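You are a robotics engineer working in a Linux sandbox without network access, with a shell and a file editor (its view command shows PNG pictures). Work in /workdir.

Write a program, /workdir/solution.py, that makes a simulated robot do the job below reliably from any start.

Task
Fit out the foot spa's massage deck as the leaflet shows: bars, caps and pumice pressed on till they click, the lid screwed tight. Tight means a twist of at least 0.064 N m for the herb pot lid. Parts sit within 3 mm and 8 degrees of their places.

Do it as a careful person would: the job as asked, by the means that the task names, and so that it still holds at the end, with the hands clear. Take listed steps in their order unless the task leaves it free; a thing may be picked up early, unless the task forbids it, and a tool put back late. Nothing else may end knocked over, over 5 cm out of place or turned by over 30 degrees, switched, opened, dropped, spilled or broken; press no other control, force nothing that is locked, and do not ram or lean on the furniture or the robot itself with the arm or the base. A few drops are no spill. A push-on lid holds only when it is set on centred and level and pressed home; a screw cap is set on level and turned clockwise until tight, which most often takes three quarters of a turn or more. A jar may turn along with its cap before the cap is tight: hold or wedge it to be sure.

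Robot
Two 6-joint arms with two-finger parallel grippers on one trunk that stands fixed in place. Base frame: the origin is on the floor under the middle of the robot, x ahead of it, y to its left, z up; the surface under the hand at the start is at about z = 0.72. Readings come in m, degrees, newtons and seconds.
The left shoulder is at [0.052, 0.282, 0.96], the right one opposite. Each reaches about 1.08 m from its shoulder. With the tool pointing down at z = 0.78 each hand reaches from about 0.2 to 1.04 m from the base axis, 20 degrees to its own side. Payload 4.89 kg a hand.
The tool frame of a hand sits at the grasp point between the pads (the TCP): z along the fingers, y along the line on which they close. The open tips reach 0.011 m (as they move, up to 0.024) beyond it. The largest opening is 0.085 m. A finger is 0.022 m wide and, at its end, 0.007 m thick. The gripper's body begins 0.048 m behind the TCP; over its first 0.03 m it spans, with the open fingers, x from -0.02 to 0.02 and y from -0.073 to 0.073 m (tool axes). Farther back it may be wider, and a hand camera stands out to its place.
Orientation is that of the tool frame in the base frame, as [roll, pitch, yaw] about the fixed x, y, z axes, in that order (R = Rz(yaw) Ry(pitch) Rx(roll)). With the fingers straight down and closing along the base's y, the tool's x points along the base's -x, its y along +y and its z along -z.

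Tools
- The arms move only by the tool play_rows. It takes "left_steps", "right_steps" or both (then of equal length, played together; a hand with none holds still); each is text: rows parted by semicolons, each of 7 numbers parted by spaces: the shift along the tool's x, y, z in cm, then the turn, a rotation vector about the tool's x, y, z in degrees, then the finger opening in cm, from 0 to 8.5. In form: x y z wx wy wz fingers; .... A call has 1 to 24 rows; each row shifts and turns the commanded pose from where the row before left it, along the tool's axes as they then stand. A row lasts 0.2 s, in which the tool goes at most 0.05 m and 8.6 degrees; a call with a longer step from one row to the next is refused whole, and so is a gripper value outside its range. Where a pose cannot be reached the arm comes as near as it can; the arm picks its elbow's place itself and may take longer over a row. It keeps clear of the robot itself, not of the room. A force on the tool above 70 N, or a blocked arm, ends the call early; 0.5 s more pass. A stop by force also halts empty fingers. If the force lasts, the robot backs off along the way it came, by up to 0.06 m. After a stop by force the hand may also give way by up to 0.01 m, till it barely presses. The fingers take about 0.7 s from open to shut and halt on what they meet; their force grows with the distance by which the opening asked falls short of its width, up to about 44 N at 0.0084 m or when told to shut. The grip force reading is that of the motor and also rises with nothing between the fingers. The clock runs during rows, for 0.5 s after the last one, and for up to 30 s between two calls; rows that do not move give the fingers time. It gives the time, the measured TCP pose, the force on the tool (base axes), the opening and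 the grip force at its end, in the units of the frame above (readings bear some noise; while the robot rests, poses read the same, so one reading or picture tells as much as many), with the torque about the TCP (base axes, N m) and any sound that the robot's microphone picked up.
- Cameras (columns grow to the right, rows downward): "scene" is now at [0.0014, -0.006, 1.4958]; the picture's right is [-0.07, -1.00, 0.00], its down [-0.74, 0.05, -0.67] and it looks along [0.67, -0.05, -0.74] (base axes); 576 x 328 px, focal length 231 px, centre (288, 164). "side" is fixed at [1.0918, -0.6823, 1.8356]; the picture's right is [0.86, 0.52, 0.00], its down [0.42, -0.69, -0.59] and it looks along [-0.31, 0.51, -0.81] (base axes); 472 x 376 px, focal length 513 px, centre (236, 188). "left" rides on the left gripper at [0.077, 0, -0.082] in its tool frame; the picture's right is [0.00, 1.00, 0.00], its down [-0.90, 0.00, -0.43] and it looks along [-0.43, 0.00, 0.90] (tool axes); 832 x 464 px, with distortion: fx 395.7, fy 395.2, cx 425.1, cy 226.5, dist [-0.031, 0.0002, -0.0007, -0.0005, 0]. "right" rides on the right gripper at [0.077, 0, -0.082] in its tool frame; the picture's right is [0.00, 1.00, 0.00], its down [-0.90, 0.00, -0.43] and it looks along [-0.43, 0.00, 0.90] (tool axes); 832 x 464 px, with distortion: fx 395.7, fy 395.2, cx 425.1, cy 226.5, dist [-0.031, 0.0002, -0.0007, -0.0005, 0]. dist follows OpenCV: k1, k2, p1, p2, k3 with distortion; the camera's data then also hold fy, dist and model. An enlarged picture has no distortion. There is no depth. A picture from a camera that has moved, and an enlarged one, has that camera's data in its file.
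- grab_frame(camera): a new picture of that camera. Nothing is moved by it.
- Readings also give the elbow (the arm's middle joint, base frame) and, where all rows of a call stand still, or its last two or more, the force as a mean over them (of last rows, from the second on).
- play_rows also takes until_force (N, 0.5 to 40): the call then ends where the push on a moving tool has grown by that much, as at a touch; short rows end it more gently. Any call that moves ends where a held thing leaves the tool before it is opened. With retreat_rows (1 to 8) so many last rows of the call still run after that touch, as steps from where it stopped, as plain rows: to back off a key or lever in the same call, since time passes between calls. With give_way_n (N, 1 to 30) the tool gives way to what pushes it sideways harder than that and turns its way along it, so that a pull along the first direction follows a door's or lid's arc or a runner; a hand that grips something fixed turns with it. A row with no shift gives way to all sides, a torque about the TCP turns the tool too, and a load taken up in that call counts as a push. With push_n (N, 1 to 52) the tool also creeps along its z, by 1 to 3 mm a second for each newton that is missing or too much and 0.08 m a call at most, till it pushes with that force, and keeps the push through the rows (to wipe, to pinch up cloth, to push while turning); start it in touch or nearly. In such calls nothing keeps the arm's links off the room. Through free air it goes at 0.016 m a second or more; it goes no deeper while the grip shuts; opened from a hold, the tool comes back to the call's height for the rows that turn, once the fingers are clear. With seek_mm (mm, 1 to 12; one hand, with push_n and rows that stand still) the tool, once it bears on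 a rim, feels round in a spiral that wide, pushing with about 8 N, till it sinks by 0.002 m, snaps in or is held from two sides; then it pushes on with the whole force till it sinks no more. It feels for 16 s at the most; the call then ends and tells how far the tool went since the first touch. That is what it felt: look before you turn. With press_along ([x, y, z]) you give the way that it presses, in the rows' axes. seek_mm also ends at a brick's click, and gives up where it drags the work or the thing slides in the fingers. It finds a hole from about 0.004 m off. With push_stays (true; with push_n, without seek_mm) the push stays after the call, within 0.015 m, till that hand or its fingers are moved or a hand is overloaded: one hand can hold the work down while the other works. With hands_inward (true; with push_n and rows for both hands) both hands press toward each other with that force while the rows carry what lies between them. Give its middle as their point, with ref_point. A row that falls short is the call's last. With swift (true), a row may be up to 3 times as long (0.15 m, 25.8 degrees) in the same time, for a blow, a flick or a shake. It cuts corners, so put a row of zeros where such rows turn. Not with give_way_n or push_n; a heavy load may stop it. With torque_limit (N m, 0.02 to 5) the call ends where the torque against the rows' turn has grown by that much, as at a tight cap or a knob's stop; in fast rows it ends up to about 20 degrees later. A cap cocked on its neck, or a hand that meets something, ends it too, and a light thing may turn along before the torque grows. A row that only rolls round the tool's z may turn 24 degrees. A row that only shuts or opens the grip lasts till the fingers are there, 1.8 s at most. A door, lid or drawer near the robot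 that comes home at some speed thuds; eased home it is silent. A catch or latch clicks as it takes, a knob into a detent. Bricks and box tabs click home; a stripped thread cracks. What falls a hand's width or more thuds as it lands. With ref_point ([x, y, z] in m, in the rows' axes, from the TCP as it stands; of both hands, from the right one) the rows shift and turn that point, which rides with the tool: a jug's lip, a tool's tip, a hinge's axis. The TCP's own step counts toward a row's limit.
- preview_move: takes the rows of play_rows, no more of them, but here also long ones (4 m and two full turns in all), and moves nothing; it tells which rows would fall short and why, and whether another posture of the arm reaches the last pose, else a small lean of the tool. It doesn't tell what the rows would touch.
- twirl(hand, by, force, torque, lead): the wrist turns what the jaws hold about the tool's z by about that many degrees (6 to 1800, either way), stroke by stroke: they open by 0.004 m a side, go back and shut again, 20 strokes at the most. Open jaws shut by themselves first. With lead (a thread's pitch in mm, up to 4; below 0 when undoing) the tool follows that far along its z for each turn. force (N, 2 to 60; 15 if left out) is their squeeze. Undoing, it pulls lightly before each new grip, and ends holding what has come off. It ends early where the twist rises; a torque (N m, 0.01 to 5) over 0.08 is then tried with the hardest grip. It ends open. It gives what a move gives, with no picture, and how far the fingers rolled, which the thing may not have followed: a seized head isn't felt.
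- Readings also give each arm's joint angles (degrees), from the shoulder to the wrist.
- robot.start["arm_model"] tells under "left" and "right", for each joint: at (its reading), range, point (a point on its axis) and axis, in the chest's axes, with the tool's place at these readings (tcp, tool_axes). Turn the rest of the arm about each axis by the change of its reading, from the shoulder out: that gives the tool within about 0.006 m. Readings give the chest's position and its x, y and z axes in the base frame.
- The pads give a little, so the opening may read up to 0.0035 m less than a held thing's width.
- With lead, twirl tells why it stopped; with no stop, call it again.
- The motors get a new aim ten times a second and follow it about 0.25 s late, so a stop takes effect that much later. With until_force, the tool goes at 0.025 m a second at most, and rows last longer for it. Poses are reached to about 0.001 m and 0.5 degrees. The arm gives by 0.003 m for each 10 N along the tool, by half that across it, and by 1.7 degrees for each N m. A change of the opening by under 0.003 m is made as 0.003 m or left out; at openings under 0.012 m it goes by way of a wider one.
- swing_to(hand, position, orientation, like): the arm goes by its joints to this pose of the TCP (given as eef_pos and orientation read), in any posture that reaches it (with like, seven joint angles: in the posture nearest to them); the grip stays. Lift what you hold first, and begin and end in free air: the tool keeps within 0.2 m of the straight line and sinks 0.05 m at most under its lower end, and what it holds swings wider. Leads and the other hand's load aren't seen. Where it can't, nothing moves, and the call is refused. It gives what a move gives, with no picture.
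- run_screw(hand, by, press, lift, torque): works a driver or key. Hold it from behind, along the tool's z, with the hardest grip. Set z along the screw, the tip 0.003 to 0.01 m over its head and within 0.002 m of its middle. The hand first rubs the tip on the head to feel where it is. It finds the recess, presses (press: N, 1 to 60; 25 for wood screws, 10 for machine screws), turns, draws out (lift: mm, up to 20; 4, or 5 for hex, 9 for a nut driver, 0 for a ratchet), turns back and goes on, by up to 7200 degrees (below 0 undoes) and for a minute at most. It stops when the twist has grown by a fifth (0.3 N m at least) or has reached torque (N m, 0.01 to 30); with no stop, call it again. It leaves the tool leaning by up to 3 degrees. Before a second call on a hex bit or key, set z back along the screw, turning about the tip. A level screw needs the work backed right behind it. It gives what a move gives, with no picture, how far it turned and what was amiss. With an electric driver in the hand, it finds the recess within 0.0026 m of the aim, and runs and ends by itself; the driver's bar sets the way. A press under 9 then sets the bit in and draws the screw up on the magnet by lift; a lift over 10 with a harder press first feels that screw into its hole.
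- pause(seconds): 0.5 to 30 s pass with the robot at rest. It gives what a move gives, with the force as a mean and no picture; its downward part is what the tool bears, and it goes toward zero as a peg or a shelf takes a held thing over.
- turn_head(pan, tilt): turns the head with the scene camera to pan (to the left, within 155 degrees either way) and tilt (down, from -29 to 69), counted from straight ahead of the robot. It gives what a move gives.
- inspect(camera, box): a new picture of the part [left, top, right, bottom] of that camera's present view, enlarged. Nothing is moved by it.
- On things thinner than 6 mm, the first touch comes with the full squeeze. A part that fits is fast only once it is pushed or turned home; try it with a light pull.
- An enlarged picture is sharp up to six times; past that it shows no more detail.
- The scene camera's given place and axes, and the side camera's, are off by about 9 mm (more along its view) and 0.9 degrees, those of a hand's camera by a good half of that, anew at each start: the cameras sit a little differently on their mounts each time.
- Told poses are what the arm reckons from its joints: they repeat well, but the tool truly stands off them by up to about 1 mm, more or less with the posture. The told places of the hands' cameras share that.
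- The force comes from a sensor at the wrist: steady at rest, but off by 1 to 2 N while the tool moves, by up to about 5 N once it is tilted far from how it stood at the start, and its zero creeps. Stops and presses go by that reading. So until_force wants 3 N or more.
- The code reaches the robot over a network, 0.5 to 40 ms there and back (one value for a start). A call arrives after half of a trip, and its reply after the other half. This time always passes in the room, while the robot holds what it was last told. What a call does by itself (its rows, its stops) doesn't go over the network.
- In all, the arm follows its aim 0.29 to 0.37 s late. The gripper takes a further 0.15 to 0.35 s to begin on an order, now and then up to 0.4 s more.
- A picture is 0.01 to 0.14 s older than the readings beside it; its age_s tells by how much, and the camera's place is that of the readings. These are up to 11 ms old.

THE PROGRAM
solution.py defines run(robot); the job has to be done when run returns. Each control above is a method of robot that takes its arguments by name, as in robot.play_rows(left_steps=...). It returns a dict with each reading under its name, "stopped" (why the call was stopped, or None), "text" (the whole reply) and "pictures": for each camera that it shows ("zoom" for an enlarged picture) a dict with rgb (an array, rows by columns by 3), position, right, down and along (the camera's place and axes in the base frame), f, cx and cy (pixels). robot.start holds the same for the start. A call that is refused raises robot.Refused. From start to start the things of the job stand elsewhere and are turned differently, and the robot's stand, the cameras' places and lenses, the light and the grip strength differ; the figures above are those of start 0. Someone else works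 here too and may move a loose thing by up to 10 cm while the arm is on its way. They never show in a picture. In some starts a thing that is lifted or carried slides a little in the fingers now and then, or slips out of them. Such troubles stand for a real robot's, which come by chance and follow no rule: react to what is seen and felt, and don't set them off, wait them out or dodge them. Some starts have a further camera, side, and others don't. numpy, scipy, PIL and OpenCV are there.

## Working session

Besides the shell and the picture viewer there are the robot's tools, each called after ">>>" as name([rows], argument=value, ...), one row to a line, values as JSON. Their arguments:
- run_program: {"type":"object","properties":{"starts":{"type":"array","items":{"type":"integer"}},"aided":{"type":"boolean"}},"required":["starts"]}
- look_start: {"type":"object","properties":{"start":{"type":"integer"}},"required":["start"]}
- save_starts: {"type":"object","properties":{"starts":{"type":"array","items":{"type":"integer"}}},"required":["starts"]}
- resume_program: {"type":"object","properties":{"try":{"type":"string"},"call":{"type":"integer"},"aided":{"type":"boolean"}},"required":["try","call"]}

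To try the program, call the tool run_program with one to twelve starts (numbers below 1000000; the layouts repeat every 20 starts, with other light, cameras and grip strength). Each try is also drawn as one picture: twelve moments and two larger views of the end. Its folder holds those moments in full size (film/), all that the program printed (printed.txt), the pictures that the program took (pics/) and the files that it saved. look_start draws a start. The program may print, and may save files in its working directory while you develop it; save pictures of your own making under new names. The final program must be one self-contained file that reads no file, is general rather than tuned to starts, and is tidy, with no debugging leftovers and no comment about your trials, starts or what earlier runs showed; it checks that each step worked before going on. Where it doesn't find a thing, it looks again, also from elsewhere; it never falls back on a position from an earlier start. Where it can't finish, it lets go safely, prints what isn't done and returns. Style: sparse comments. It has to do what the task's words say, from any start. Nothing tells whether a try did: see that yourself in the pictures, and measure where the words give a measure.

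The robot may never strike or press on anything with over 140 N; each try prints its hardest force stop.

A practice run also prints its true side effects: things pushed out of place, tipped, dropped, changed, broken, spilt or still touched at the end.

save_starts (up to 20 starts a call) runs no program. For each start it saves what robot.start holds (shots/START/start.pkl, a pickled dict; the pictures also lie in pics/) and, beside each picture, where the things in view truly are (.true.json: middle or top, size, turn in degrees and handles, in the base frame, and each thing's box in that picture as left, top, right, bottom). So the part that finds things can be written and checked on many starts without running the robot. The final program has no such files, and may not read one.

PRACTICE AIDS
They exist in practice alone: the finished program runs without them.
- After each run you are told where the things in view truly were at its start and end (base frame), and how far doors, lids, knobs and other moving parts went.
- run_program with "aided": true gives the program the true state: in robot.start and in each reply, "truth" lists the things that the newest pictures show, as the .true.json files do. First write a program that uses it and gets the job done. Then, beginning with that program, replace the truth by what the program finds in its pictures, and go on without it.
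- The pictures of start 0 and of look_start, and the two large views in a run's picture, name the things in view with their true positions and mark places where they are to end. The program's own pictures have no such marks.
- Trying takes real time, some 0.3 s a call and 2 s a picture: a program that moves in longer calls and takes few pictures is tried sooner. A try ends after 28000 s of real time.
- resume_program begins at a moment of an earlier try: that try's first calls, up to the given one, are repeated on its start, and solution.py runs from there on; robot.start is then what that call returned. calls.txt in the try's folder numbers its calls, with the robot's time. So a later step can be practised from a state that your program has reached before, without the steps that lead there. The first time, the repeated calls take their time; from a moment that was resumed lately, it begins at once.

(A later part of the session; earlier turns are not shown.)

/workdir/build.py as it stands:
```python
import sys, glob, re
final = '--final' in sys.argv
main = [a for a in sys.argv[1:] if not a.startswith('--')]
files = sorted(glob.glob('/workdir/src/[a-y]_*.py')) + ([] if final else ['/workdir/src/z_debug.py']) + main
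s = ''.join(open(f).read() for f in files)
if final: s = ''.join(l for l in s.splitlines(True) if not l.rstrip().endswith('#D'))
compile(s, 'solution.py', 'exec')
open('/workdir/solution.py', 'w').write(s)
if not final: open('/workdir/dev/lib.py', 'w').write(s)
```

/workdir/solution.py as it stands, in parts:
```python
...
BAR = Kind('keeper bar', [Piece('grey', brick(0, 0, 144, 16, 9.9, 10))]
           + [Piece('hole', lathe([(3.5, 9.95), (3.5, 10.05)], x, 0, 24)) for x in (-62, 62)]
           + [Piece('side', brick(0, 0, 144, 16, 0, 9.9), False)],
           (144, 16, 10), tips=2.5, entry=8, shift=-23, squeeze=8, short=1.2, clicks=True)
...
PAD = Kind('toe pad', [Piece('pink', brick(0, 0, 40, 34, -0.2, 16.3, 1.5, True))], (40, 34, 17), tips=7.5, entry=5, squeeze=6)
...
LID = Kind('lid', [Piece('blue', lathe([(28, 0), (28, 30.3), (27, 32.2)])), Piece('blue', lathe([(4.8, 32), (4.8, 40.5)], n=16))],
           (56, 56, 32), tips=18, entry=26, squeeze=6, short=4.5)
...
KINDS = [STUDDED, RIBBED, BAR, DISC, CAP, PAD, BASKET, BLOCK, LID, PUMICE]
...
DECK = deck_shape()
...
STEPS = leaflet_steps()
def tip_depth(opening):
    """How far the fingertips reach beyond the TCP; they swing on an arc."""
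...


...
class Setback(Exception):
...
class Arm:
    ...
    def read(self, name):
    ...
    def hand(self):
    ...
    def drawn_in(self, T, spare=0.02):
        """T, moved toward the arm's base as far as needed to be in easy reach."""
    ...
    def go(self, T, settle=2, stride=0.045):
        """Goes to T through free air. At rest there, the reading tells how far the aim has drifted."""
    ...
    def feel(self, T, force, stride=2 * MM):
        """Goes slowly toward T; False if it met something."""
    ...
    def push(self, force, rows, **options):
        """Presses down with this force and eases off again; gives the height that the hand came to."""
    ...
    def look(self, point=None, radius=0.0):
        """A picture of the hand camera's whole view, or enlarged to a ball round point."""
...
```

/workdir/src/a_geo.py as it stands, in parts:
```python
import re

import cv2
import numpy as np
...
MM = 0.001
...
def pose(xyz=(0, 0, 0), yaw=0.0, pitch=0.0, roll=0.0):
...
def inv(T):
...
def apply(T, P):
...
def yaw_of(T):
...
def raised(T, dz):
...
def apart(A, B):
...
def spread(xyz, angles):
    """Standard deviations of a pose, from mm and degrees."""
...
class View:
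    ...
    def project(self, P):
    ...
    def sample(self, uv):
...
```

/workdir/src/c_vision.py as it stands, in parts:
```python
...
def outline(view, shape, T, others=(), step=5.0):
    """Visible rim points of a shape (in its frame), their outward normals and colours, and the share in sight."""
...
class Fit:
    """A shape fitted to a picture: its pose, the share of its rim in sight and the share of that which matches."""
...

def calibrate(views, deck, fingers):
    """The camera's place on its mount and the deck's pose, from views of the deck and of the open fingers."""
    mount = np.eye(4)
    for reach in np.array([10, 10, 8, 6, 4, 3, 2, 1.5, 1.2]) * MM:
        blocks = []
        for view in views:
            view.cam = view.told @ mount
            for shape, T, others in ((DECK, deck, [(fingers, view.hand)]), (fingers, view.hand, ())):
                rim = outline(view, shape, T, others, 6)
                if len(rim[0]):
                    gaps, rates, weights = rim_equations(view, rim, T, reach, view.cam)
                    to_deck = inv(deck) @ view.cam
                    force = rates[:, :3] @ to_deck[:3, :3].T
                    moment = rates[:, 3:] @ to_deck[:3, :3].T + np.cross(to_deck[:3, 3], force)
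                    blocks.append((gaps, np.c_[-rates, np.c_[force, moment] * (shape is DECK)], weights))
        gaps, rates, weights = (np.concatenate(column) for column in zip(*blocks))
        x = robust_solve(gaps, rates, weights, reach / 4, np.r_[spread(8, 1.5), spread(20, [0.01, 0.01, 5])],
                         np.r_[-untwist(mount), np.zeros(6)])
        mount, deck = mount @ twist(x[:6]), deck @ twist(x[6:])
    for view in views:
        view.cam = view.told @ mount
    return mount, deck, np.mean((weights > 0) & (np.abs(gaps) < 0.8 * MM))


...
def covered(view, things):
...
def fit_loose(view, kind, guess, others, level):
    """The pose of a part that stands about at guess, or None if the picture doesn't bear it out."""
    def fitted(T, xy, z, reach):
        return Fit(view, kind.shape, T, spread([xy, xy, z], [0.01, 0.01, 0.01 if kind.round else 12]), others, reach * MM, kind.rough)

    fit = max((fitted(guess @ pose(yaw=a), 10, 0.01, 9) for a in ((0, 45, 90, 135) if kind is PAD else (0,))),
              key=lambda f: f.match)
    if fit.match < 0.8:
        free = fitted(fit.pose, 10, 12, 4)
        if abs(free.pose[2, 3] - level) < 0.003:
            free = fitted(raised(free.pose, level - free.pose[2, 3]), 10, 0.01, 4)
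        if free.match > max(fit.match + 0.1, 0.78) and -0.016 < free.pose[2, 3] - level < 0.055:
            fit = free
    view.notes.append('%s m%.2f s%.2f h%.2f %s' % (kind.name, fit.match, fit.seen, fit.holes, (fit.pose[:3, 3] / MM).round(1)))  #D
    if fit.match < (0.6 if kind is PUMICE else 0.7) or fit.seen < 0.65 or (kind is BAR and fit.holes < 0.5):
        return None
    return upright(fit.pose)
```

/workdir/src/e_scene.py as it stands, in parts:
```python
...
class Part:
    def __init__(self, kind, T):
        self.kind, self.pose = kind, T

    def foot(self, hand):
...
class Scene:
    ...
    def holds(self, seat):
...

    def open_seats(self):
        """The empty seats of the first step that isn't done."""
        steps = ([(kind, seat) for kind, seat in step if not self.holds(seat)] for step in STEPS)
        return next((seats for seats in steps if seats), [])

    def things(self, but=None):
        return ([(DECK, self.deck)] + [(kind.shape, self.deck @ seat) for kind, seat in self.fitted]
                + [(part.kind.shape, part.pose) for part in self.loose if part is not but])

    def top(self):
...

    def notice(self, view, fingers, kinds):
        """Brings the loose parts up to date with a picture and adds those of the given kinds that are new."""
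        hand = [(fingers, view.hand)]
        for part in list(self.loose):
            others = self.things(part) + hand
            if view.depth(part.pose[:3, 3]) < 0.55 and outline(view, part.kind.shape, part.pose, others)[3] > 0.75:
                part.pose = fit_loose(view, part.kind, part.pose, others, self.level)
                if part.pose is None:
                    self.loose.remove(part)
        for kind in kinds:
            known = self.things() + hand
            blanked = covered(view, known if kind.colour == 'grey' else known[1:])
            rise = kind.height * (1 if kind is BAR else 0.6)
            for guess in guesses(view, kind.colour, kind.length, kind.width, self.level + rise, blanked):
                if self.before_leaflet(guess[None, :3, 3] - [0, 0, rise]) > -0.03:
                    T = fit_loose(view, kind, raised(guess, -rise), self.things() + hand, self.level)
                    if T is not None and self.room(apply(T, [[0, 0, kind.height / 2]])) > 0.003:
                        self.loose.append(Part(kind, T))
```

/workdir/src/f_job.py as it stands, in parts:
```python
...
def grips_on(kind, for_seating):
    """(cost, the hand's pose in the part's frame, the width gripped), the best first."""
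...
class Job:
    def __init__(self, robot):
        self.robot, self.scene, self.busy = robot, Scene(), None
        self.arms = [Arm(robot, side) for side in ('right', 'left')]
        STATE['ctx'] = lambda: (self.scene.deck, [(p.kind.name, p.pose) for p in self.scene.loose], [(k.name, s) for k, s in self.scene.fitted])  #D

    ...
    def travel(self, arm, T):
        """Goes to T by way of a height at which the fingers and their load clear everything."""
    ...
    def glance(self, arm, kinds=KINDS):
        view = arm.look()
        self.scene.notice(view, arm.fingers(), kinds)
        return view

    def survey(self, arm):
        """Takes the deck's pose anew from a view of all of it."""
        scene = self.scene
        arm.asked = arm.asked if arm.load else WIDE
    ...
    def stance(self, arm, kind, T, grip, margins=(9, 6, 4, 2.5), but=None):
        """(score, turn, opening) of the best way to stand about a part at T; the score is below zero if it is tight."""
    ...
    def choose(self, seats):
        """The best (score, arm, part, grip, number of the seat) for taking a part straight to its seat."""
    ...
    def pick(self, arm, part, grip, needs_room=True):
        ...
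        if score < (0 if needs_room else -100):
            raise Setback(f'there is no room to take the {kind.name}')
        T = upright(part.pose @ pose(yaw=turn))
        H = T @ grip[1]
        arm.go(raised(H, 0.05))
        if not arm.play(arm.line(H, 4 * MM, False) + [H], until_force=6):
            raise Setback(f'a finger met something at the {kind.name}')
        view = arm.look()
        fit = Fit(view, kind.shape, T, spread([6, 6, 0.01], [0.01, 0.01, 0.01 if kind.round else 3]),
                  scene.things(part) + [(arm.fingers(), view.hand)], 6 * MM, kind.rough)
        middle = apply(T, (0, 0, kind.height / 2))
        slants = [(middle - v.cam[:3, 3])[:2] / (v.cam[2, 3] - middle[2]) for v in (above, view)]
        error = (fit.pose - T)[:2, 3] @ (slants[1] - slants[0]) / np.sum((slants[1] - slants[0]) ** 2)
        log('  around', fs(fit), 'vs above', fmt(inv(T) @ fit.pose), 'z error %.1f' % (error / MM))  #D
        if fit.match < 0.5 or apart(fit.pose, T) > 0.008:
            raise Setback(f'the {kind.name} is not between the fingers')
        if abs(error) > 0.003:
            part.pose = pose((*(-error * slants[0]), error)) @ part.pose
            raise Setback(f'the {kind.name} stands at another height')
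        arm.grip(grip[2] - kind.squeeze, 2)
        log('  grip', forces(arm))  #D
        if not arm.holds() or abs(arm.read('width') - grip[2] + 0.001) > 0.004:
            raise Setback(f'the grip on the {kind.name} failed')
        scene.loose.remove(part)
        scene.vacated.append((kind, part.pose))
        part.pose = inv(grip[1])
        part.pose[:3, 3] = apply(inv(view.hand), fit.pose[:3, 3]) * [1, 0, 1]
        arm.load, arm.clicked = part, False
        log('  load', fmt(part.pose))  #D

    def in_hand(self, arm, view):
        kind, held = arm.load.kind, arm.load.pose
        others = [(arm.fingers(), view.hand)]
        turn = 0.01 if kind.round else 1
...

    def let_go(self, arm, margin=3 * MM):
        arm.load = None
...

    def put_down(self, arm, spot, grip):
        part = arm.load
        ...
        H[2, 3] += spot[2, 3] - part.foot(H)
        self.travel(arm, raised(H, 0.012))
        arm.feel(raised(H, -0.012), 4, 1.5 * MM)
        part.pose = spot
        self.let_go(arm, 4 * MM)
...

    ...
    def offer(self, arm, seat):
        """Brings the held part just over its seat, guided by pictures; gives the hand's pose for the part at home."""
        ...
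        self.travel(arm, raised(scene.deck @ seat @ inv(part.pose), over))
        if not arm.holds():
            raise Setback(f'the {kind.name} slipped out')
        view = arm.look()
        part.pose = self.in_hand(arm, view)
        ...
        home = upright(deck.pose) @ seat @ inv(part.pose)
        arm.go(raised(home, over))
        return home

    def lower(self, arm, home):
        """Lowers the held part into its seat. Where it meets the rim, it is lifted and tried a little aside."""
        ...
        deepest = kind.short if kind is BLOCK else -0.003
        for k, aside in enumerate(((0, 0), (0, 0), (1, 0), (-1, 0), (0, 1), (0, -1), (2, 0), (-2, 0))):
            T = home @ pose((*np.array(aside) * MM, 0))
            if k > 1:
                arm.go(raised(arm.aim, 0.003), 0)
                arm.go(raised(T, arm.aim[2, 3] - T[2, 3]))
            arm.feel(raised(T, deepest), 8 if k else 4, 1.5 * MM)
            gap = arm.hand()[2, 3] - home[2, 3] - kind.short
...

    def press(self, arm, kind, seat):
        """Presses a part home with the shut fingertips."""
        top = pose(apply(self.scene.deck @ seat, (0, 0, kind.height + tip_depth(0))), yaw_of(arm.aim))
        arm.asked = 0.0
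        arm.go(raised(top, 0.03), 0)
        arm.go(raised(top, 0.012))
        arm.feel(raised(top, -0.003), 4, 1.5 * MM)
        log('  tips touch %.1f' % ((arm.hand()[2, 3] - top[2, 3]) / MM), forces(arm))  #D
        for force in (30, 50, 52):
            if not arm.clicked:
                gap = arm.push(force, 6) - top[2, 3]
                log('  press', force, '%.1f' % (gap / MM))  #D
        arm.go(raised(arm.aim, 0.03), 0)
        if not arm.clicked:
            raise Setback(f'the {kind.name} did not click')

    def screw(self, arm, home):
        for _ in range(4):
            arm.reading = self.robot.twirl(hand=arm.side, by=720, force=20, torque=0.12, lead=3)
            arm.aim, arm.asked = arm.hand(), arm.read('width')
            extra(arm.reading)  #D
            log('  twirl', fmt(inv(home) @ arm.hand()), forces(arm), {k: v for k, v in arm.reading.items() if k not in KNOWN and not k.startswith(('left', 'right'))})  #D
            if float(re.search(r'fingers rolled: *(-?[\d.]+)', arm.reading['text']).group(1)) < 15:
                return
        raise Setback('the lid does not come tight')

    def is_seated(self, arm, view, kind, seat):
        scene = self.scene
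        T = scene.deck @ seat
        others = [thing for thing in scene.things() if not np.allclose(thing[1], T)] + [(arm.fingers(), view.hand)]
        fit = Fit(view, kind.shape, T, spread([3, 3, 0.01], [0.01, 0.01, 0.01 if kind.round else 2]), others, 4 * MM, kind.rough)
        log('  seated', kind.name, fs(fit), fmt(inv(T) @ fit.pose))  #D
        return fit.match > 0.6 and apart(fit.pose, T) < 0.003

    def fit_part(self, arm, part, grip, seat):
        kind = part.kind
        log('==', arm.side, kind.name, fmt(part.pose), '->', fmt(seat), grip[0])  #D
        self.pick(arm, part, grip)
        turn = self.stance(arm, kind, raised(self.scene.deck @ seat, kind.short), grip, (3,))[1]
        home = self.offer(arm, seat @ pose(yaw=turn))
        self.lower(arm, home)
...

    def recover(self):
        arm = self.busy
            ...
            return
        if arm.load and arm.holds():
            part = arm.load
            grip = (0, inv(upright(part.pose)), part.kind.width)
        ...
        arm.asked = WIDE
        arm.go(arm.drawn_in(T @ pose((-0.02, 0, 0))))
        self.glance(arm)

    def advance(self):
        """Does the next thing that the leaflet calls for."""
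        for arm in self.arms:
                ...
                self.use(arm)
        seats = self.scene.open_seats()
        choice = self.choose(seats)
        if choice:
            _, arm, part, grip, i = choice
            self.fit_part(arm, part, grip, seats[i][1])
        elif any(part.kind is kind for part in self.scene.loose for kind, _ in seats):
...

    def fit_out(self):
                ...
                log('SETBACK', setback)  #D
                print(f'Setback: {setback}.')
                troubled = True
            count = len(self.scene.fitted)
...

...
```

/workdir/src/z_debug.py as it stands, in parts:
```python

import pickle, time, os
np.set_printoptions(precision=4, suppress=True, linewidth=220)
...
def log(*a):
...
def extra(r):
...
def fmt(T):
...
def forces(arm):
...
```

```bash
cd /workdir && python3 - <<'EOF'
p='src/c_vision.py'; s=open(p).read()
s=s.replace('''def calibrate(views''','''def best_shift(view, shape, T, others, shifts, about=None):
    """Of the given shifts of a shape, the one that lays its rim (near a point) on the sharpest edges."""
    points, normals, _, _ = outline(view, shape, T, others, 3)
    world = apply(T, points)
    near = np.linalg.norm(world - (T[:3, 3] if about is None else about), axis=1) < 0.11
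    if near.sum() < 20:
        return np.zeros(3)
    uv = view.project(world[near] + shifts[:, None])
    inner, outer = (np.log(view.sample(uv + k * normals[near]) + 10) for k in (-1, 1))
    step = np.linalg.norm(outer - inner, axis=-1)
    return shifts[(step / (step + 0.25)).mean(1).argmax()]


def fit_part(view, kind, T, others, xy, turn, reach, z=0.01):
    """Fits a level part, with this much play in mm and degrees."""
    fit = Fit(view, kind.shape, T, spread([xy, xy, z], [0.01, 0.01, 0.01 if kind.round else turn]), others, reach * MM, kind.rough)
    if kind is BAR and fit.count:
        # A bar's end looks much like its top, so the fit may have settled on the lower edge.
        shift = best_shift(view, kind.shape, fit.pose, others, np.outer(np.arange(-4, 4.05, 0.1) * MM, fit.pose[:3, 0]))
        fit = Fit(view, kind.shape, pose(shift) @ fit.pose, spread(0.001, 0.001), others, MM, kind.rough)
    return fit


def picture_shift(before, after, mask, most=30):
    """How far, in pixels, the masked part of one picture has moved in another, and how alike the two are."""
    def grain(view):
        gx, gy = (cv2.Sobel(np.log(view.rgb + 10), -1, *axis) / 8 for axis in ((1, 0), (0, 1)))
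        doubled = np.dstack([(gx * gx - gy * gy).sum(-1), (2 * gx * gy).sum(-1)])
        return np.float32(doubled / ((gx * gx + gy * gy).sum(-1, keepdims=True) + 0.04 ** 2))

    patch = grain(before) * np.float32(mask[..., None])
    field = cv2.copyMakeBorder(grain(after), most, most, most, most, cv2.BORDER_CONSTANT)
    alike = cv2.matchTemplate(field, patch, cv2.TM_CCORR) / max((patch ** 2).sum(), 1)
    row, column = np.unravel_index(alike.argmax(), alike.shape)
    return np.array([column, row]) - most, alike.max()


def calibrate(views''')
a=s.index("    def fitted(T, xy, z, reach):"); b=s.index("    view.notes.append")
s=s[:a]+'''    fit = max((fit_part(view, kind, guess @ pose(yaw=a), others, 10, 12, 9) for a in ((0, 45, 90, 135) if kind is PAD else (0,))),
              key=lambda f: f.match)
    if fit.match < 0.8:
        free = fit_part(view, kind, fit.pose, others, 10, 12, 4, z=12)
        if abs(free.pose[2, 3] - level) < 0.003:
            free = fit_part(view, kind, raised(free.pose, level - free.pose[2, 3]), others, 10, 12, 4)
        if free.match > max(fit.match + 0.1, 0.78) and -0.016 < free.pose[2, 3] - level < 0.055:
            fit = free
'''+s[b:]
open(p,'w').write(s)

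p='src/e_scene.py'; s=open(p).read()
s=s.replace('''    def notice(self''','''    def shows_seated(self, view, fingers, kind, seat):
        T = self.deck @ seat
        others = [thing for thing in self.things() if not np.allclose(thing[1], T)] + [(fingers, view.hand)]
        fit = fit_part(view, kind, T, others, 1, 1, 3)
        if kind is BAR:
            # A bar has much the same outline as its rail, but hides the rail's dark slots.
            line = view.sample(view.project(apply(T, np.linspace((-0.055, 0, 0.002), (0.055, 0, 0.002), 60)))[None]).max(-1)
            return fit.match > 0.4 and line.min() > 0.7 * np.median(line)
        return fit.match > 0.55 and apart(fit.pose, T) < 0.003

    def notice(self''')
open(p,'w').write(s)

p='src/f_job.py'; s=open(p).read()
s=s.replace('''        fit = Fit(view, kind.shape, T, spread([6, 6, 0.01], [0.01, 0.01, 0.01 if kind.round else 3]),
                  scene.things(part) + [(arm.fingers(), view.hand)], 6 * MM, kind.rough)
''','''        fit = fit_part(view, kind, T, scene.things(part) + arm.things(view), 6, 3, 6)
''')
s=s.replace("if abs(error) > 0.003:","if abs(error) > 0.0045:")
s=s.replace('''        arm.load, arm.clicked = part, False
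''','''        arm.load, arm.clicked, part.view = part, False, view
''')
a=s.index("    def in_hand(self"); b=s.index("    def let_go(self")
s=s[:a]+'''    def check_hold(self, arm, view):
        """Compares the held part with the picture taken as it was gripped."""
        part = arm.load
        if not arm.holds():
            raise Setback(f'the {part.kind.name} slipped out')
        fingers, body = (covered(view, [thing]) for thing in arm.things(view))
        shift, alike = picture_shift(part.view, view, cv2.dilate(body, np.ones((3, 3), np.uint8)) > fingers)
        ends = view.project(apply(view.hand @ part.pose, [(x, 0, part.kind.height) for x in (0, MM)]))
        slide = shift[1] / (ends[1, 1] - ends[0, 1]) * MM
        log('  held', shift, '%.2f' % alike, '%.1f' % (slide / MM), forces(arm)[-10:])  #D
        if abs(slide) > 1.2 * MM or alike < 0.25:
            part.pose = raised(part.pose, -0.01)
            raise Setback(f'the {part.kind.name} has slid in the fingers')
        part.pose = pose((slide, 0, 0)) @ part.pose

'''+s[b:]
s=s.replace('''        self.travel(arm, raised(H, 0.012))
        arm.feel(raised(H, -0.012), 4, 1.5 * MM)
''','''        self.travel(arm, raised(H, 0.07))
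        if arm.feel(raised(H, 0.015), 4, 4 * MM):
            arm.feel(raised(H, -0.025), 4, 1.5 * MM)
''')
a=s.index("        if not arm.holds():\n            raise Setback(f'the {kind.name} slipped out')\n        view = arm.look()"); b=s.index("        arm.go(raised(home, over))")
s=s[:a]+'''        view = arm.look()
        self.check_hold(arm, view)
        shifts = np.array([(x, y, 0) for x in range(-10, 11) for y in range(-10, 11)]) * MM / 4
        shift = best_shift(view, DECK, scene.deck, scene.things()[1:] + arm.things(view), shifts, (scene.deck @ seat)[:3, 3])
        log('  deck m0', fmt(pose(shift) @ scene.deck), 'at seat', fmt(pose(shift)))  #D
        home = pose(shift) @ scene.deck @ seat @ inv(part.pose)
'''+s[b:]
s=s.replace('''        for k, aside in enumerate(((0, 0), (0, 0), (1, 0), (-1, 0), (0, 1), (0, -1), (2, 0), (-2, 0))):
            T = home @ pose((*np.array(aside) * MM, 0))
            if k > 1:''','''        for aside in ((0, 0), (-1, 0), (1, 0), (0, 1), (0, -1), (-1, 1), (-1, -1), (1, 1), (1, -1), (-2, 0), (2, 0)):
            T = home @ pose((*np.array(aside) * MM, 0))
            if any(aside):''')
s=s.replace("arm.feel(raised(T, deepest), 8 if k else 4, 1.5 * MM)","arm.feel(raised(T, deepest), 7, 1.5 * MM)")

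a=s.index("    def press(self"); b=s.index("    def recover(self")
s=s[:a]+'''    def press(self, arm, kind, seat):
        """Presses a part home with the shut fingertips."""
        top = pose(apply(self.scene.deck @ seat, (0, 0, kind.height + tip_depth(0))), yaw_of(arm.aim))
        arm.asked = 0.0
        if apart(arm.aim, top) > 0.04:
            self.travel(arm, raised(top, 0.03))
        arm.go(raised(top, 0.03), 0)
        arm.go(raised(top, 0.012))
        arm.feel(raised(top, -0.003), 4, 1.5 * MM)
        log('  tips touch %.1f' % ((arm.hand()[2, 3] - top[2, 3]) / MM), forces(arm))  #D
        for force in (30, 50, 52):
            if not arm.clicked:
                gap = arm.push(force, 6) - top[2, 3]
                log('  press', force, '%.1f' % (gap / MM))  #D
        arm.go(raised(arm.aim, 0.03), 0)
        if not arm.clicked:
            raise Setback(f'the {kind.name} did not click')

    def screw(self, arm, seat):
        """Turns the lid, which lies on the pot between the fingers, until the twist rises and it turns no more."""
        for _ in range(4):
            arm.reading = self.robot.twirl(hand=arm.side, by=720, force=20, torque=0.12, lead=3)
            arm.aim, arm.asked = arm.hand(), arm.read('width')
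            extra(arm.reading)  #D
            log('  twirl', fmt(inv(self.scene.deck @ seat) @ arm.hand()), forces(arm))  #D
            if arm.reading['fingers rolled'] < 15:
                return arm.go(raised(arm.aim, 0.05), 0)
        raise Setback('the lid does not come tight')

    def review(self, arm):
        """Looks at the seats of the step in hand: gives up those found empty, and finishes parts that fell into place."""
        scene = self.scene
        view = self.survey(arm)
        for kind, seat in scene.step_in_hand():
            seated = scene.shows_seated(view, arm.fingers(), kind, seat)
            if seated != scene.holds(seat):  #D
                log('  REVIEW', kind.name, seated, fmt(seat))  #D
            if scene.holds(seat) and not seated and not kind.clicks:
                scene.fitted = [entry for entry in scene.fitted if entry[1] is not seat]
            elif seated and not scene.holds(seat):
                scene.loose = [part for part in scene.loose if part.kind is not kind or apart(part.pose, scene.deck @ seat) > 0.005]
                if kind.clicks:
                    self.press(arm, kind, seat)
                if kind is LID:
                    grip = grips_on(kind, True)[0]
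                    _, turn, arm.asked = self.stance(arm, kind, raised(scene.deck @ seat, kind.short), grip, (5,))
                    self.travel(arm, raised(scene.deck @ seat, kind.short) @ pose(yaw=turn) @ grip[1])
                    self.screw(arm, seat)
                scene.fitted.append((kind, seat))
        return view

    def install(self, arm, part, grip, seat):
        kind = part.kind
        log('==', arm.side, kind.name, fmt(part.pose), '->', fmt(seat), grip[0])  #D
        self.pick(arm, part, grip)
        turn = self.stance(arm, kind, raised(self.scene.deck @ seat, kind.short), grip, (3,))[1]
        self.lower(arm, self.offer(arm, seat @ pose(yaw=turn)))
        if kind is LID:
            arm.load = None
            self.screw(arm, seat)
        else:
            self.let_go(arm)
        if kind.clicks:
            self.press(arm, kind, seat)
        self.scene.fitted.append((kind, seat))
        self.review(arm)

'''+s[b:]
s=s.replace("self.fit_part(arm, part, grip, seats[i][1])","self.install(arm, part, grip, seats[i][1])")
s=s.replace('''        if arm.load and arm.holds():
            part = arm.load''','''        carried = arm.load is not None
        if arm.load and arm.holds():
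            part = arm.load''')
s=s.replace('''        arm.go(arm.drawn_in(T @ pose((-0.02, 0, 0))))
        self.glance(arm)
''','''        arm.go(arm.drawn_in(T @ pose((-0.02, 0, 0))))
        self.glance(arm)
        if carried:
            self.scene.notice(self.review(arm), arm.fingers(), KINDS)
''')
open(p,'w').write(s)

p='src/e_scene.py'; s=open(p).read()
s=s.replace('''        self.kind, self.pose = kind, T
''','''        self.kind, self.pose, self.view = kind, T, None
''')
s=s.replace('''    def open_seats(self):
        """The empty seats of the first step that isn't done."""
        steps = ([(kind, seat) for kind, seat in step if not self.holds(seat)] for step in STEPS)
        return next((seats for seats in steps if seats), [])
''','''    def open_seats(self):
        """The empty seats of the first step that isn't done."""
        steps = ([(kind, seat) for kind, seat in step if not self.holds(seat)] for step in STEPS)
        return next((seats for seats in steps if seats), [])

    def step_in_hand(self):
        """The seats of the last step that was begun, or of the next one if none of them was filled just now."""
        return self.step
''')
s=s.replace('''
    def step_in_hand(self):
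        """The seats of the last step that was begun, or of the next one if none of them was filled just now."""
        return self.step
''','')
open(p,'w').write(s)

p='src/f_job.py'; s=open(p).read()
s=s.replace("for kind, seat in scene.step_in_hand():","for kind, seat in self.step:")
s=s.replace("self.robot, self.scene, self.busy = robot, Scene(), None","self.robot, self.scene, self.busy, self.step = robot, Scene(), None, []")
s=s.replace('''        seats = self.scene.open_seats()
        choice = self.choose(seats)
''','''        seats = self.scene.open_seats()
        self.step = next(step for step in STEPS if any(seat is seats[0][1] for _, seat in step))
        choice = self.choose(seats)
''')
s=s.replace("                print(f'Setback: {setback}.')\n                troubled = True","                troubled = True")
open(p,'w').write(s)
p='src/a_geo.py'; s=open(p).read()
s=s.replace("import re\n\n","")
open(p,'w').write(s)
p='src/z_debug.py'; s=open(p).read()
s=s.replace("import pickle, time, os","import pickle, time, os, re")
open(p,'w').write(s)
EOF
python3 build.py && cd dev && python3 -c "import lib" && echo ok; cd ..; ls; grep -n "LOG =" solution.py
```

```text
ok
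build.py
dev
pics
runs
shots
solution.py
src
start0
1231:LOG = open('log.txt', 'w') if 'solution' in __name__ or __name__ != 'lib' else None
```

```bash
cd /workdir && cat runs/010_start2*/log.txt | awk '/== (left|right)/{k=$0; sub(/.*== (left|right) /,"",k); sub(/ \(.*/,"",k)} /tips touch/{t=$0; sub(/.*tips touch /,"",t); sub(/ .*/,"",t)} /  press [0-9]/{n=split($0,a," "); r[k]=r[k]" "t">"a[n]"@"a[n-1]} END{for(k in r)print k,r[k]}'
python3 - <<'EOF'
p='/workdir/src/f_job.py'; s=open(p).read()
s=s.replace("        carried = arm.load is not None\n","").replace("        if carried:\n            self.scene.notice(self.review(arm), arm.fingers(), KINDS)\n","        self.scene.notice(self.review(arm), arm.fingers(), KINDS)\n")
open(p,'w').write(s)
EOF
python3 build.py
```

```text
keeper bar  1.3>-0.1@30 1.2>-0.2@30 1.3>-0.2@30 1.7>0.4@30 1.8>0.5@30 1.7>0.4@30 1.6>0.2@30 1.7>0.4@30 1.7>0.6@30 1.6>0.3@30 0.9>-0.3@30 1.0>-0.2@30 1.0>-0.4@30 1.4>-0.1@30
disc cap  1.7>-0.2@30 1.6>0.1@30 2.1>0.6@30 2.1>0.3@30 2.2>0.4@30 2.3>0.6@30 1.3>-0.4@30 1.4>-0.0@30
pumice  1.5>0.2@30 1.4>0.1@30 1.2>-0.0@30
```

>>> run_program(starts=[20,29,30,31,32,33,34,35])

```text
start 20: the program ran to its end; ended at 783 s after 390 calls; force stops 0; side effects: none; picture: runs/011_start20/film.png
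truly, at the start (base frame, m): ribbed roller middle [0.868, 0.248, 0.741], turned -102.0 degrees; studded roller middle [0.815, 0.135, 0.741], turned -90.0 degrees; ribbed roller middle [0.815, 0.195, 0.741], turned -90.0 degrees; ribbed roller middle [0.705, 0.195, 0.741], turned -90.0 degrees; studded roller middle [0.746, 0.263, 0.741], turned 173.0 degrees; ribbed roller middle [0.705, 0.135, 0.741], turned -90.0 degrees; heel disc middle [0.585, 0.24, 0.734], turned -83.0 degrees; toe pad middle [0.643, -0.275, 0.736], turned 174.0 degrees; heel disc middle [0.585, 0.155, 0.734], turned -89.0 degrees; toe pad middle [0.823, -0.345, 0.736], turned -32.0 degrees; herb basket middle [0.762, -0.3, 0.743], turned -83.0 degrees; pressed herb block middle [0.869, -0.157, 0.74], turned -87.0 degrees; keeper bar middle [0.605, 0.015, 0.733], turned -89.0 degrees; keeper bar middle [0.552, 0.015, 0.733], turned -89.0 degrees; keeper bar middle [0.552, -0.165, 0.733], turned -89.0 degrees; disc cap middle [0.638, 0.145, 0.735], turned -136.0 degrees
truly, at the end (base frame, m): ribbed roller middle [0.705, -0.096, 0.759], turned -90.0 degrees; studded roller middle [0.785, -0.051, 0.759], turned -90.0 degrees; ribbed roller middle [0.784, -0.097, 0.759], turned -90.0 degrees; ribbed roller middle [0.785, -0.004, 0.759], turned -90.0 degrees; studded roller middle [0.705, -0.051, 0.759], turned 90.0 degrees; ribbed roller middle [0.706, -0.005, 0.759], turned -90.0 degrees; heel disc middle [0.699, 0.058, 0.748], turned -84.0 degrees; toe pad middle [0.678, -0.157, 0.75], turned -90.0 degrees; heel disc middle [0.791, 0.058, 0.748], turned -89.0 degrees; toe pad middle [0.81, -0.158, 0.75], turned -90.0 degrees; herb basket middle [0.745, -0.192, 0.757], turned -83.0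 degrees; pressed herb block middle [0.744, -0.192, 0.766], turned -87.0 degrees; keeper bar middle [0.825, -0.051, 0.772], turned -90.0 degrees; keeper bar middle [0.745, -0.051, 0.772], turned 90.0 degrees; keeper bar middle [0.665, -0.05, 0.772], turned 90.0 degrees; disc cap middle [0.7, 0.058, 0.763], turned -136.0 degrees
The deck is fitted out.

start 29: the program ran to its end; ended at 1550 s after 963 calls; force stops 0; side effects: none; picture: runs/011_start29/film.png
truly, at the start (base frame, m): ribbed roller middle [0.857, 0.317, 0.741], turned -126.0 degrees; studded roller middle [0.815, 0.185, 0.741], turned -90.0 degrees; ribbed roller middle [0.815, 0.245, 0.741], turned -90.0 degrees; ribbed roller middle [0.705, 0.245, 0.741], turned -90.0 degrees; studded roller middle [0.654, 0.323, 0.741], turned 154.0 degrees; ribbed roller middle [0.705, 0.185, 0.741], turned -90.0 degrees; heel disc middle [0.585, 0.29, 0.734], turned -83.0 degrees; toe pad middle [0.57, -0.253, 0.736], turned -12.0 degrees; heel disc middle [0.558, 0.204, 0.734], turned 156.0 degrees; toe pad middle [0.547, -0.322, 0.736], turned -131.0 degrees; herb basket middle [0.805, -0.222, 0.743], turned -92.0 degrees; pressed herb block middle [0.741, -0.276, 0.74], turned 28.0 degrees; keeper bar middle [0.605, 0.065, 0.733], turned -89.0 degrees; keeper bar middle [0.552, 0.065, 0.733], turned -89.0 degrees; keeper bar middle [0.552, -0.115, 0.733], turned -89.0 degrees; disc cap middle [0.605, -0.07, 0.735], turned -91.0 degrees
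truly, at the end (base frame, m): ribbed roller middle [0.705, 0.046, 0.759], turned -90.0 degrees; studded roller middle [0.785, 0.0, 0.759], turned -90.0 degrees; ribbed roller middle [0.785, -0.046, 0.759], turned -90.0 degrees; ribbed roller middle [0.786, 0.046, 0.759], turned -90.0 degrees; studded roller middle [0.706, -0.001, 0.759], turned 90.0 degrees; ribbed roller middle [0.706, -0.046, 0.759], turned -90.0 degrees; heel disc middle [0.699, 0.108, 0.748], turned -83.0 degrees; toe pad middle [0.57, -0.253, 0.736], turned -12.0 degrees; heel disc middle [0.791, 0.108, 0.748], turned 155.0 degrees; toe pad middle [0.547, -0.322, 0.736], turned -131.0 degrees; herb basket middle [0.805, -0.222, 0.743], turned -92.0 degrees; pressed herb block middle [0.741, -0.276, 0.74], turned 28.0 degrees; keeper bar middle [0.826, -0.001, 0.772], turned -90.0 degrees; keeper bar middle [0.746, 0.0, 0.772], turned 90.0 degrees; keeper bar middle [0.666, 0.0, 0.772], turned 90.0 degrees; disc cap middle [0.613, 0.098, 0.735], turned 121.0 degrees
Not fitted: disc cap, toe pad, toe pad, herb basket, herb block, lid, pumice

start 30: the program ran to its end; ended at 900 s after 449 calls; force stops 0; side effects: none; picture: runs/011_start30/film.png
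truly, at the start (base frame, m): ribbed roller middle [0.865, 0.255, 0.741], turned -90.0 degrees; studded roller middle [0.865, 0.135, 0.741], turned -90.0 degrees; ribbed roller middle [0.865, 0.195, 0.741], turned -90.0 degrees; ribbed roller middle [0.755, 0.195, 0.741], turned -90.0 degrees; studded roller middle [0.755, 0.255, 0.741], turned -90.0 degrees; ribbed roller middle [0.755, 0.135, 0.741], turned -90.0 degrees; heel disc middle [0.644, 0.229, 0.734], turned -163.0 degrees; toe pad middle [0.73, -0.266, 0.736], turned 18.0 degrees; heel disc middle [0.67, 0.155, 0.734], turned 90.0 degrees; toe pad middle [0.6, -0.291, 0.736], turned 108.0 degrees; herb basket middle [0.62, -0.36, 0.743], turned -10.0 degrees; pressed herb block middle [0.81, -0.261, 0.74], turned 67.0 degrees; keeper bar middle [0.655, 0.015, 0.733], turned -89.0 degrees; keeper bar middle [0.602, 0.015, 0.733], turned -89.0 degrees; keeper bar middle [0.602, -0.165, 0.733], turned -89.0 degrees; disc cap middle [0.664, -0.133, 0.735], turned -43.0 degrees
truly, at the end (base frame, m): ribbed roller middle [0.837, -0.005, 0.759], turned -90.0 degrees; studded roller middle [0.836, -0.051, 0.759], turned -90.0 degrees; ribbed roller middle [0.756, -0.096, 0.759], turned -90.0 degrees; ribbed roller middle [0.757, -0.004, 0.759], turned -90.0 degrees; studded roller middle [0.756, -0.05, 0.759], turned -90.0 degrees; ribbed roller middle [0.836, -0.096, 0.759], turned -90.0 degrees; heel disc middle [0.751, 0.058, 0.748], turned -164.0 degrees; toe pad middle [0.861, -0.157, 0.75], turned -90.0 degrees; heel disc middle [0.842, 0.058, 0.748], turned 90.0 degrees; toe pad middle [0.729, -0.157, 0.75], turned -90.0 degrees; herb basket middle [0.795, -0.191, 0.757], turned -9.0 degrees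; pressed herb block middle [0.795, -0.191, 0.766], turned 66.0 degrees; keeper bar middle [0.876, -0.05, 0.772], turned 90.0 degrees; keeper bar middle [0.796, -0.05, 0.772], turned -90.0 degrees; keeper bar middle [0.716, -0.049, 0.772], turned -90.0 degrees; disc cap middle [0.843, 0.058, 0.763], turned -44.0 degrees
The deck is fitted out.

start 31: the program ran to its end; ended at 887 s after 430 calls; force stops 0; side effects: none; picture: runs/011_start31/film.png
truly, at the start (base frame, m): ribbed roller middle [0.865, 0.155, 0.741], turned -90.0 degrees; studded roller middle [0.865, 0.035, 0.741], turned -90.0 degrees; ribbed roller middle [0.865, 0.095, 0.741], turned -90.0 degrees; ribbed roller middle [0.755, 0.095, 0.741], turned -90.0 degrees; studded roller middle [0.755, 0.155, 0.741], turned -90.0 degrees; ribbed roller middle [0.755, 0.035, 0.741], turned -90.0 degrees; heel disc middle [0.635, 0.14, 0.734], turned -83.0 degrees; toe pad middle [0.751, -0.468, 0.736], turned -21.0 degrees; heel disc middle [0.635, 0.055, 0.734], turned -89.0 degrees; toe pad middle [0.875, -0.465, 0.736], turned -95.0 degrees; herb basket middle [0.824, -0.382, 0.743], turned -173.0 degrees; pressed herb block middle [0.611, -0.479, 0.74], turned -121.0 degrees; keeper bar middle [0.655, -0.085, 0.733], turned -89.0 degrees; keeper bar middle [0.602, -0.085, 0.733], turned -89.0 degrees; keeper bar middle [0.602, -0.265, 0.733], turned -89.0 degrees; disc cap middle [0.655, -0.22, 0.735], turned -91.0 degrees
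truly, at the end (base frame, m): ribbed roller middle [0.756, -0.196, 0.759], turned -90.0 degrees; studded roller middle [0.835, -0.15, 0.759], turned -90.0 degrees; ribbed roller middle [0.836, -0.104, 0.759], turned -90.0 degrees; ribbed roller middle [0.756, -0.104, 0.759], turned -90.0 degrees; studded roller middle [0.756, -0.15, 0.759], turned -90.0 degrees; ribbed roller middle [0.836, -0.196, 0.759], turned -90.0 degrees; heel disc middle [0.749, -0.042, 0.748], turned -83.0 degrees; toe pad middle [0.861, -0.257, 0.75], turned 90.0 degrees; heel disc middle [0.842, -0.042, 0.748], turned -89.0 degrees; toe pad middle [0.73, -0.257, 0.75], turned -90.0 degrees; herb basket middle [0.795, -0.291, 0.757], turned -172.0 degrees; pressed herb block middle [0.795, -0.291, 0.766], turned -122.0 degrees; keeper bar middle [0.875, -0.15, 0.772], turned 90.0 degrees; keeper bar middle [0.795, -0.15, 0.772], turned 90.0 degrees; keeper bar middle [0.715, -0.15, 0.772], turned 90.0 degrees; disc cap middle [0.75, -0.042, 0.763], turned -90.0 degrees
The deck is fitted out.

start 32: the program ran to its end; ended at 716 s after 368 calls; force stops 0; side effects: none; picture: runs/011_start32/film.png
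truly, at the start (base frame, m): ribbed roller middle [0.665, 0.155, 0.741], turned -90.0 degrees; studded roller middle [0.665, 0.035, 0.741], turned -90.0 degrees; ribbed roller middle [0.665, 0.095, 0.741], turned -90.0 degrees; ribbed roller middle [0.555, 0.095, 0.741], turned -90.0 degrees; studded roller middle [0.555, 0.155, 0.741], turned -90.0 degrees; ribbed roller middle [0.555, 0.035, 0.741], turned -90.0 degrees; heel disc middle [0.435, 0.14, 0.734], turned -83.0 degrees; toe pad middle [0.681, -0.455, 0.736], turned -152.0 degrees; heel disc middle [0.435, 0.055, 0.734], turned -89.0 degrees; toe pad middle [0.527, -0.472, 0.736], turned -75.0 degrees; herb basket middle [0.442, -0.402, 0.743], turned -99.0 degrees; pressed herb block middle [0.63, -0.368, 0.74], turned 138.0 degrees; keeper bar middle [0.455, -0.085, 0.733], turned -89.0 degrees; keeper bar middle [0.402, -0.085, 0.733], turned -89.0 degrees; keeper bar middle [0.402, -0.265, 0.733], turned -89.0 degrees; disc cap middle [0.459, -0.316, 0.735], turned 98.0 degrees
truly, at the end (base frame, m): ribbed roller middle [0.635, -0.105, 0.759], turned -90.0 degrees; studded roller middle [0.555, -0.151, 0.759], turned -90.0 degrees; ribbed roller middle [0.555, -0.197, 0.759], turned -90.0 degrees; ribbed roller middle [0.636, -0.197, 0.759], turned -90.0 degrees; studded roller middle [0.636, -0.151, 0.759], turned -90.0 degrees; ribbed roller middle [0.556, -0.105, 0.759], turned -90.0 degrees; heel disc middle [0.641, -0.042, 0.748], turned -83.0 degrees; toe pad middle [0.661, -0.258, 0.75], turned -90.0 degrees; heel disc middle [0.549, -0.042, 0.748], turned -89.0 degrees; toe pad middle [0.528, -0.257, 0.75], turned 90.0 degrees; herb basket middle [0.595, -0.292, 0.757], turned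 -99.0 degrees; pressed herb block middle [0.594, -0.292, 0.766], turned 139.0 degrees; keeper bar middle [0.675, -0.151, 0.772], turned -90.0 degrees; keeper bar middle [0.515, -0.15, 0.772], turned -90.0 degrees; keeper bar middle [0.595, -0.151, 0.772], turned -90.0 degrees; disc cap middle [0.641, -0.043, 0.763], turned 97.0 degrees
The deck is fitted out.

start 33: the program ran to its end; ended at 882 s after 438 calls; force stops 0; side effects: none; picture: runs/011_start33/film.png
truly, at the start (base frame, m): ribbed roller middle [0.715, 0.105, 0.741], turned -90.0 degrees; studded roller middle [0.715, -0.015, 0.741], turned -90.0 degrees; ribbed roller middle [0.715, 0.045, 0.741], turned -90.0 degrees; ribbed roller middle [0.605, 0.045, 0.741], turned -90.0 degrees; studded roller middle [0.573, 0.123, 0.742], turned 32.0 degrees; ribbed roller middle [0.605, -0.015, 0.741], turned -90.0 degrees; heel disc middle [0.462, 0.086, 0.734], turned 130.0 degrees; toe pad middle [0.76, -0.423, 0.736], turned 128.0 degrees; heel disc middle [0.505, 0.0, 0.734], turned -93.0 degrees; toe pad middle [0.58, -0.517, 0.736], turned 147.0 degrees; herb basket middle [0.67, -0.445, 0.743], turned 175.0 degrees; pressed herb block middle [0.465, -0.452, 0.74], turned 62.0 degrees; keeper bar middle [0.505, -0.135, 0.733], turned -89.0 degrees; keeper bar middle [0.452, -0.135, 0.733], turned -89.0 degrees; keeper bar middle [0.452, -0.315, 0.733], turned -89.0 degrees; disc cap middle [0.498, -0.244, 0.735], turned -126.0 degrees
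truly, at the end (base frame, m): ribbed roller middle [0.605, -0.154, 0.759], turned -91.0 degrees; studded roller middle [0.685, -0.2, 0.759], turned -90.0 degrees; ribbed roller middle [0.686, -0.155, 0.759], turned -90.0 degrees; ribbed roller middle [0.605, -0.246, 0.759], turned -90.0 degrees; studded roller middle [0.604, -0.2, 0.759], turned 90.0 degrees; ribbed roller middle [0.685, -0.246, 0.759], turned -90.0 degrees; heel disc middle [0.599, -0.092, 0.748], turned 135.0 degrees; toe pad middle [0.578, -0.307, 0.75], turned 90.0 degrees; heel disc middle [0.691, -0.092, 0.748], turned -94.0 degrees; toe pad middle [0.71, -0.307, 0.75], turned -90.0 degrees; herb basket middle [0.645, -0.341, 0.757], turned 174.0 degrees; pressed herb block middle [0.644, -0.341, 0.766], turned 59.0 degrees; keeper bar middle [0.645, -0.2, 0.772], turned 90.0 degrees; keeper bar middle [0.565, -0.2, 0.772], turned 90.0 degrees; keeper bar middle [0.725, -0.201, 0.772], turned -90.0 degrees; disc cap middle [0.691, -0.093, 0.763], turned -125.0 degrees
The deck is fitted out.

start 34: the program ran to its end; ended at 757 s after 379 calls; force stops 0; side effects: none; picture: runs/011_start34/film.png
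truly, at the start (base frame, m): ribbed roller middle [0.765, 0.305, 0.741], turned -90.0 degrees; studded roller middle [0.765, 0.185, 0.741], turned -90.0 degrees; ribbed roller middle [0.765, 0.245, 0.741], turned -90.0 degrees; ribbed roller middle [0.655, 0.245, 0.741], turned -90.0 degrees; studded roller middle [0.655, 0.305, 0.741], turned -90.0 degrees; ribbed roller middle [0.6, 0.183, 0.741], turned 76.0 degrees; heel disc middle [0.57, 0.281, 0.734], turned 86.0 degrees; toe pad middle [0.813, -0.232, 0.736], turned 16.0 degrees; heel disc middle [0.516, 0.21, 0.734], turned -78.0 degrees; toe pad middle [0.766, -0.347, 0.736], turned 9.0 degrees; herb basket middle [0.702, -0.331, 0.743], turned -42.0 degrees; pressed herb block middle [0.635, -0.316, 0.74], turned -158.0 degrees; keeper bar middle [0.555, 0.065, 0.733], turned -89.0 degrees; keeper bar middle [0.502, 0.065, 0.733], turned -89.0 degrees; keeper bar middle [0.502, -0.115, 0.733], turned -89.0 degrees; disc cap middle [0.54, -0.065, 0.735], turned 159.0 degrees
truly, at the end (base frame, m): ribbed roller middle [0.735, -0.047, 0.759], turned -90.0 degrees; studded roller middle [0.655, 0.0, 0.759], turned -90.0 degrees; ribbed roller middle [0.735, 0.045, 0.759], turned -90.0 degrees; ribbed roller middle [0.655, -0.046, 0.759], turned -90.0 degrees; studded roller middle [0.735, -0.001, 0.759], turned -91.0 degrees; ribbed roller middle [0.655, 0.046, 0.759], turned 90.0 degrees; heel disc middle [0.742, 0.108, 0.748], turned 85.0 degrees; toe pad middle [0.628, -0.107, 0.75], turned -90.0 degrees; heel disc middle [0.649, 0.108, 0.748], turned -78.0 degrees; toe pad middle [0.761, -0.108, 0.75], turned -90.0 degrees; herb basket middle [0.694, -0.141, 0.757], turned -44.0 degrees; pressed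 herb block middle [0.693, -0.141, 0.766], turned -159.0 degrees; keeper bar middle [0.775, -0.001, 0.772], turned 90.0 degrees; keeper bar middle [0.695, 0.0, 0.772], turned 90.0 degrees; keeper bar middle [0.615, 0.0, 0.772], turned 90.0 degrees; disc cap middle [0.649, 0.108, 0.763], turned 158.0 degrees
The deck is fitted out.

start 35: the program ran to its end; ended at 798 s after 383 calls; force stops 0; side effects: none; picture: runs/011_start35/film.png
truly, at the start (base frame, m): ribbed roller middle [0.815, 0.205, 0.741], turned -90.0 degrees; studded roller middle [0.815, 0.085, 0.741], turned -90.0 degrees; ribbed roller middle [0.815, 0.145, 0.741], turned -90.0 degrees; ribbed roller middle [0.705, 0.145, 0.741], turned -90.0 degrees; studded roller middle [0.705, 0.205, 0.741], turned -90.0 degrees; ribbed roller middle [0.705, 0.085, 0.741], turned -90.0 degrees; heel disc middle [0.585, 0.19, 0.734], turned -83.0 degrees; toe pad middle [0.569, -0.341, 0.736], turned 115.0 degrees; heel disc middle [0.585, 0.105, 0.734], turned -89.0 degrees; toe pad middle [0.851, -0.371, 0.736], turned -147.0 degrees; herb basket middle [0.838, -0.436, 0.743], turned 23.0 degrees; pressed herb block middle [0.672, -0.445, 0.74], turned 113.0 degrees; keeper bar middle [0.605, -0.035, 0.733], turned -89.0 degrees; keeper bar middle [0.556, -0.049, 0.733], turned -88.0 degrees; keeper bar middle [0.552, -0.215, 0.733], turned -89.0 degrees; disc cap middle [0.591, -0.268, 0.735], turned -103.0 degrees
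truly, at the end (base frame, m): ribbed roller middle [0.786, -0.054, 0.759], turned -91.0 degrees; studded roller middle [0.705, -0.1, 0.759], turned -91.0 degrees; ribbed roller middle [0.705, -0.145, 0.759], turned -90.0 degrees; ribbed roller middle [0.706, -0.053, 0.759], turned -91.0 degrees; studded roller middle [0.785, -0.1, 0.759], turned -91.0 degrees; ribbed roller middle [0.785, -0.146, 0.759], turned -91.0 degrees; heel disc middle [0.699, 0.009, 0.748], turned -83.0 degrees; toe pad middle [0.677, -0.206, 0.75], turned -90.0 degrees; heel disc middle [0.791, 0.008, 0.748], turned -90.0 degrees; toe pad middle [0.81, -0.207, 0.75], turned -91.0 degrees; herb basket middle [0.743, -0.241, 0.757], turned 23.0 degrees; pressed herb block middle [0.744, -0.241, 0.766], turned 123.0 degrees; keeper bar middle [0.744, -0.1, 0.772], turned 89.0 degrees; keeper bar middle [0.824, -0.101, 0.772], turned 89.0 degrees; keeper bar middle [0.664, -0.099, 0.772], turned 89.0 degrees; disc cap middle [0.792, 0.008, 0.763], turned -119.0 degrees
The deck is fitted out.
```

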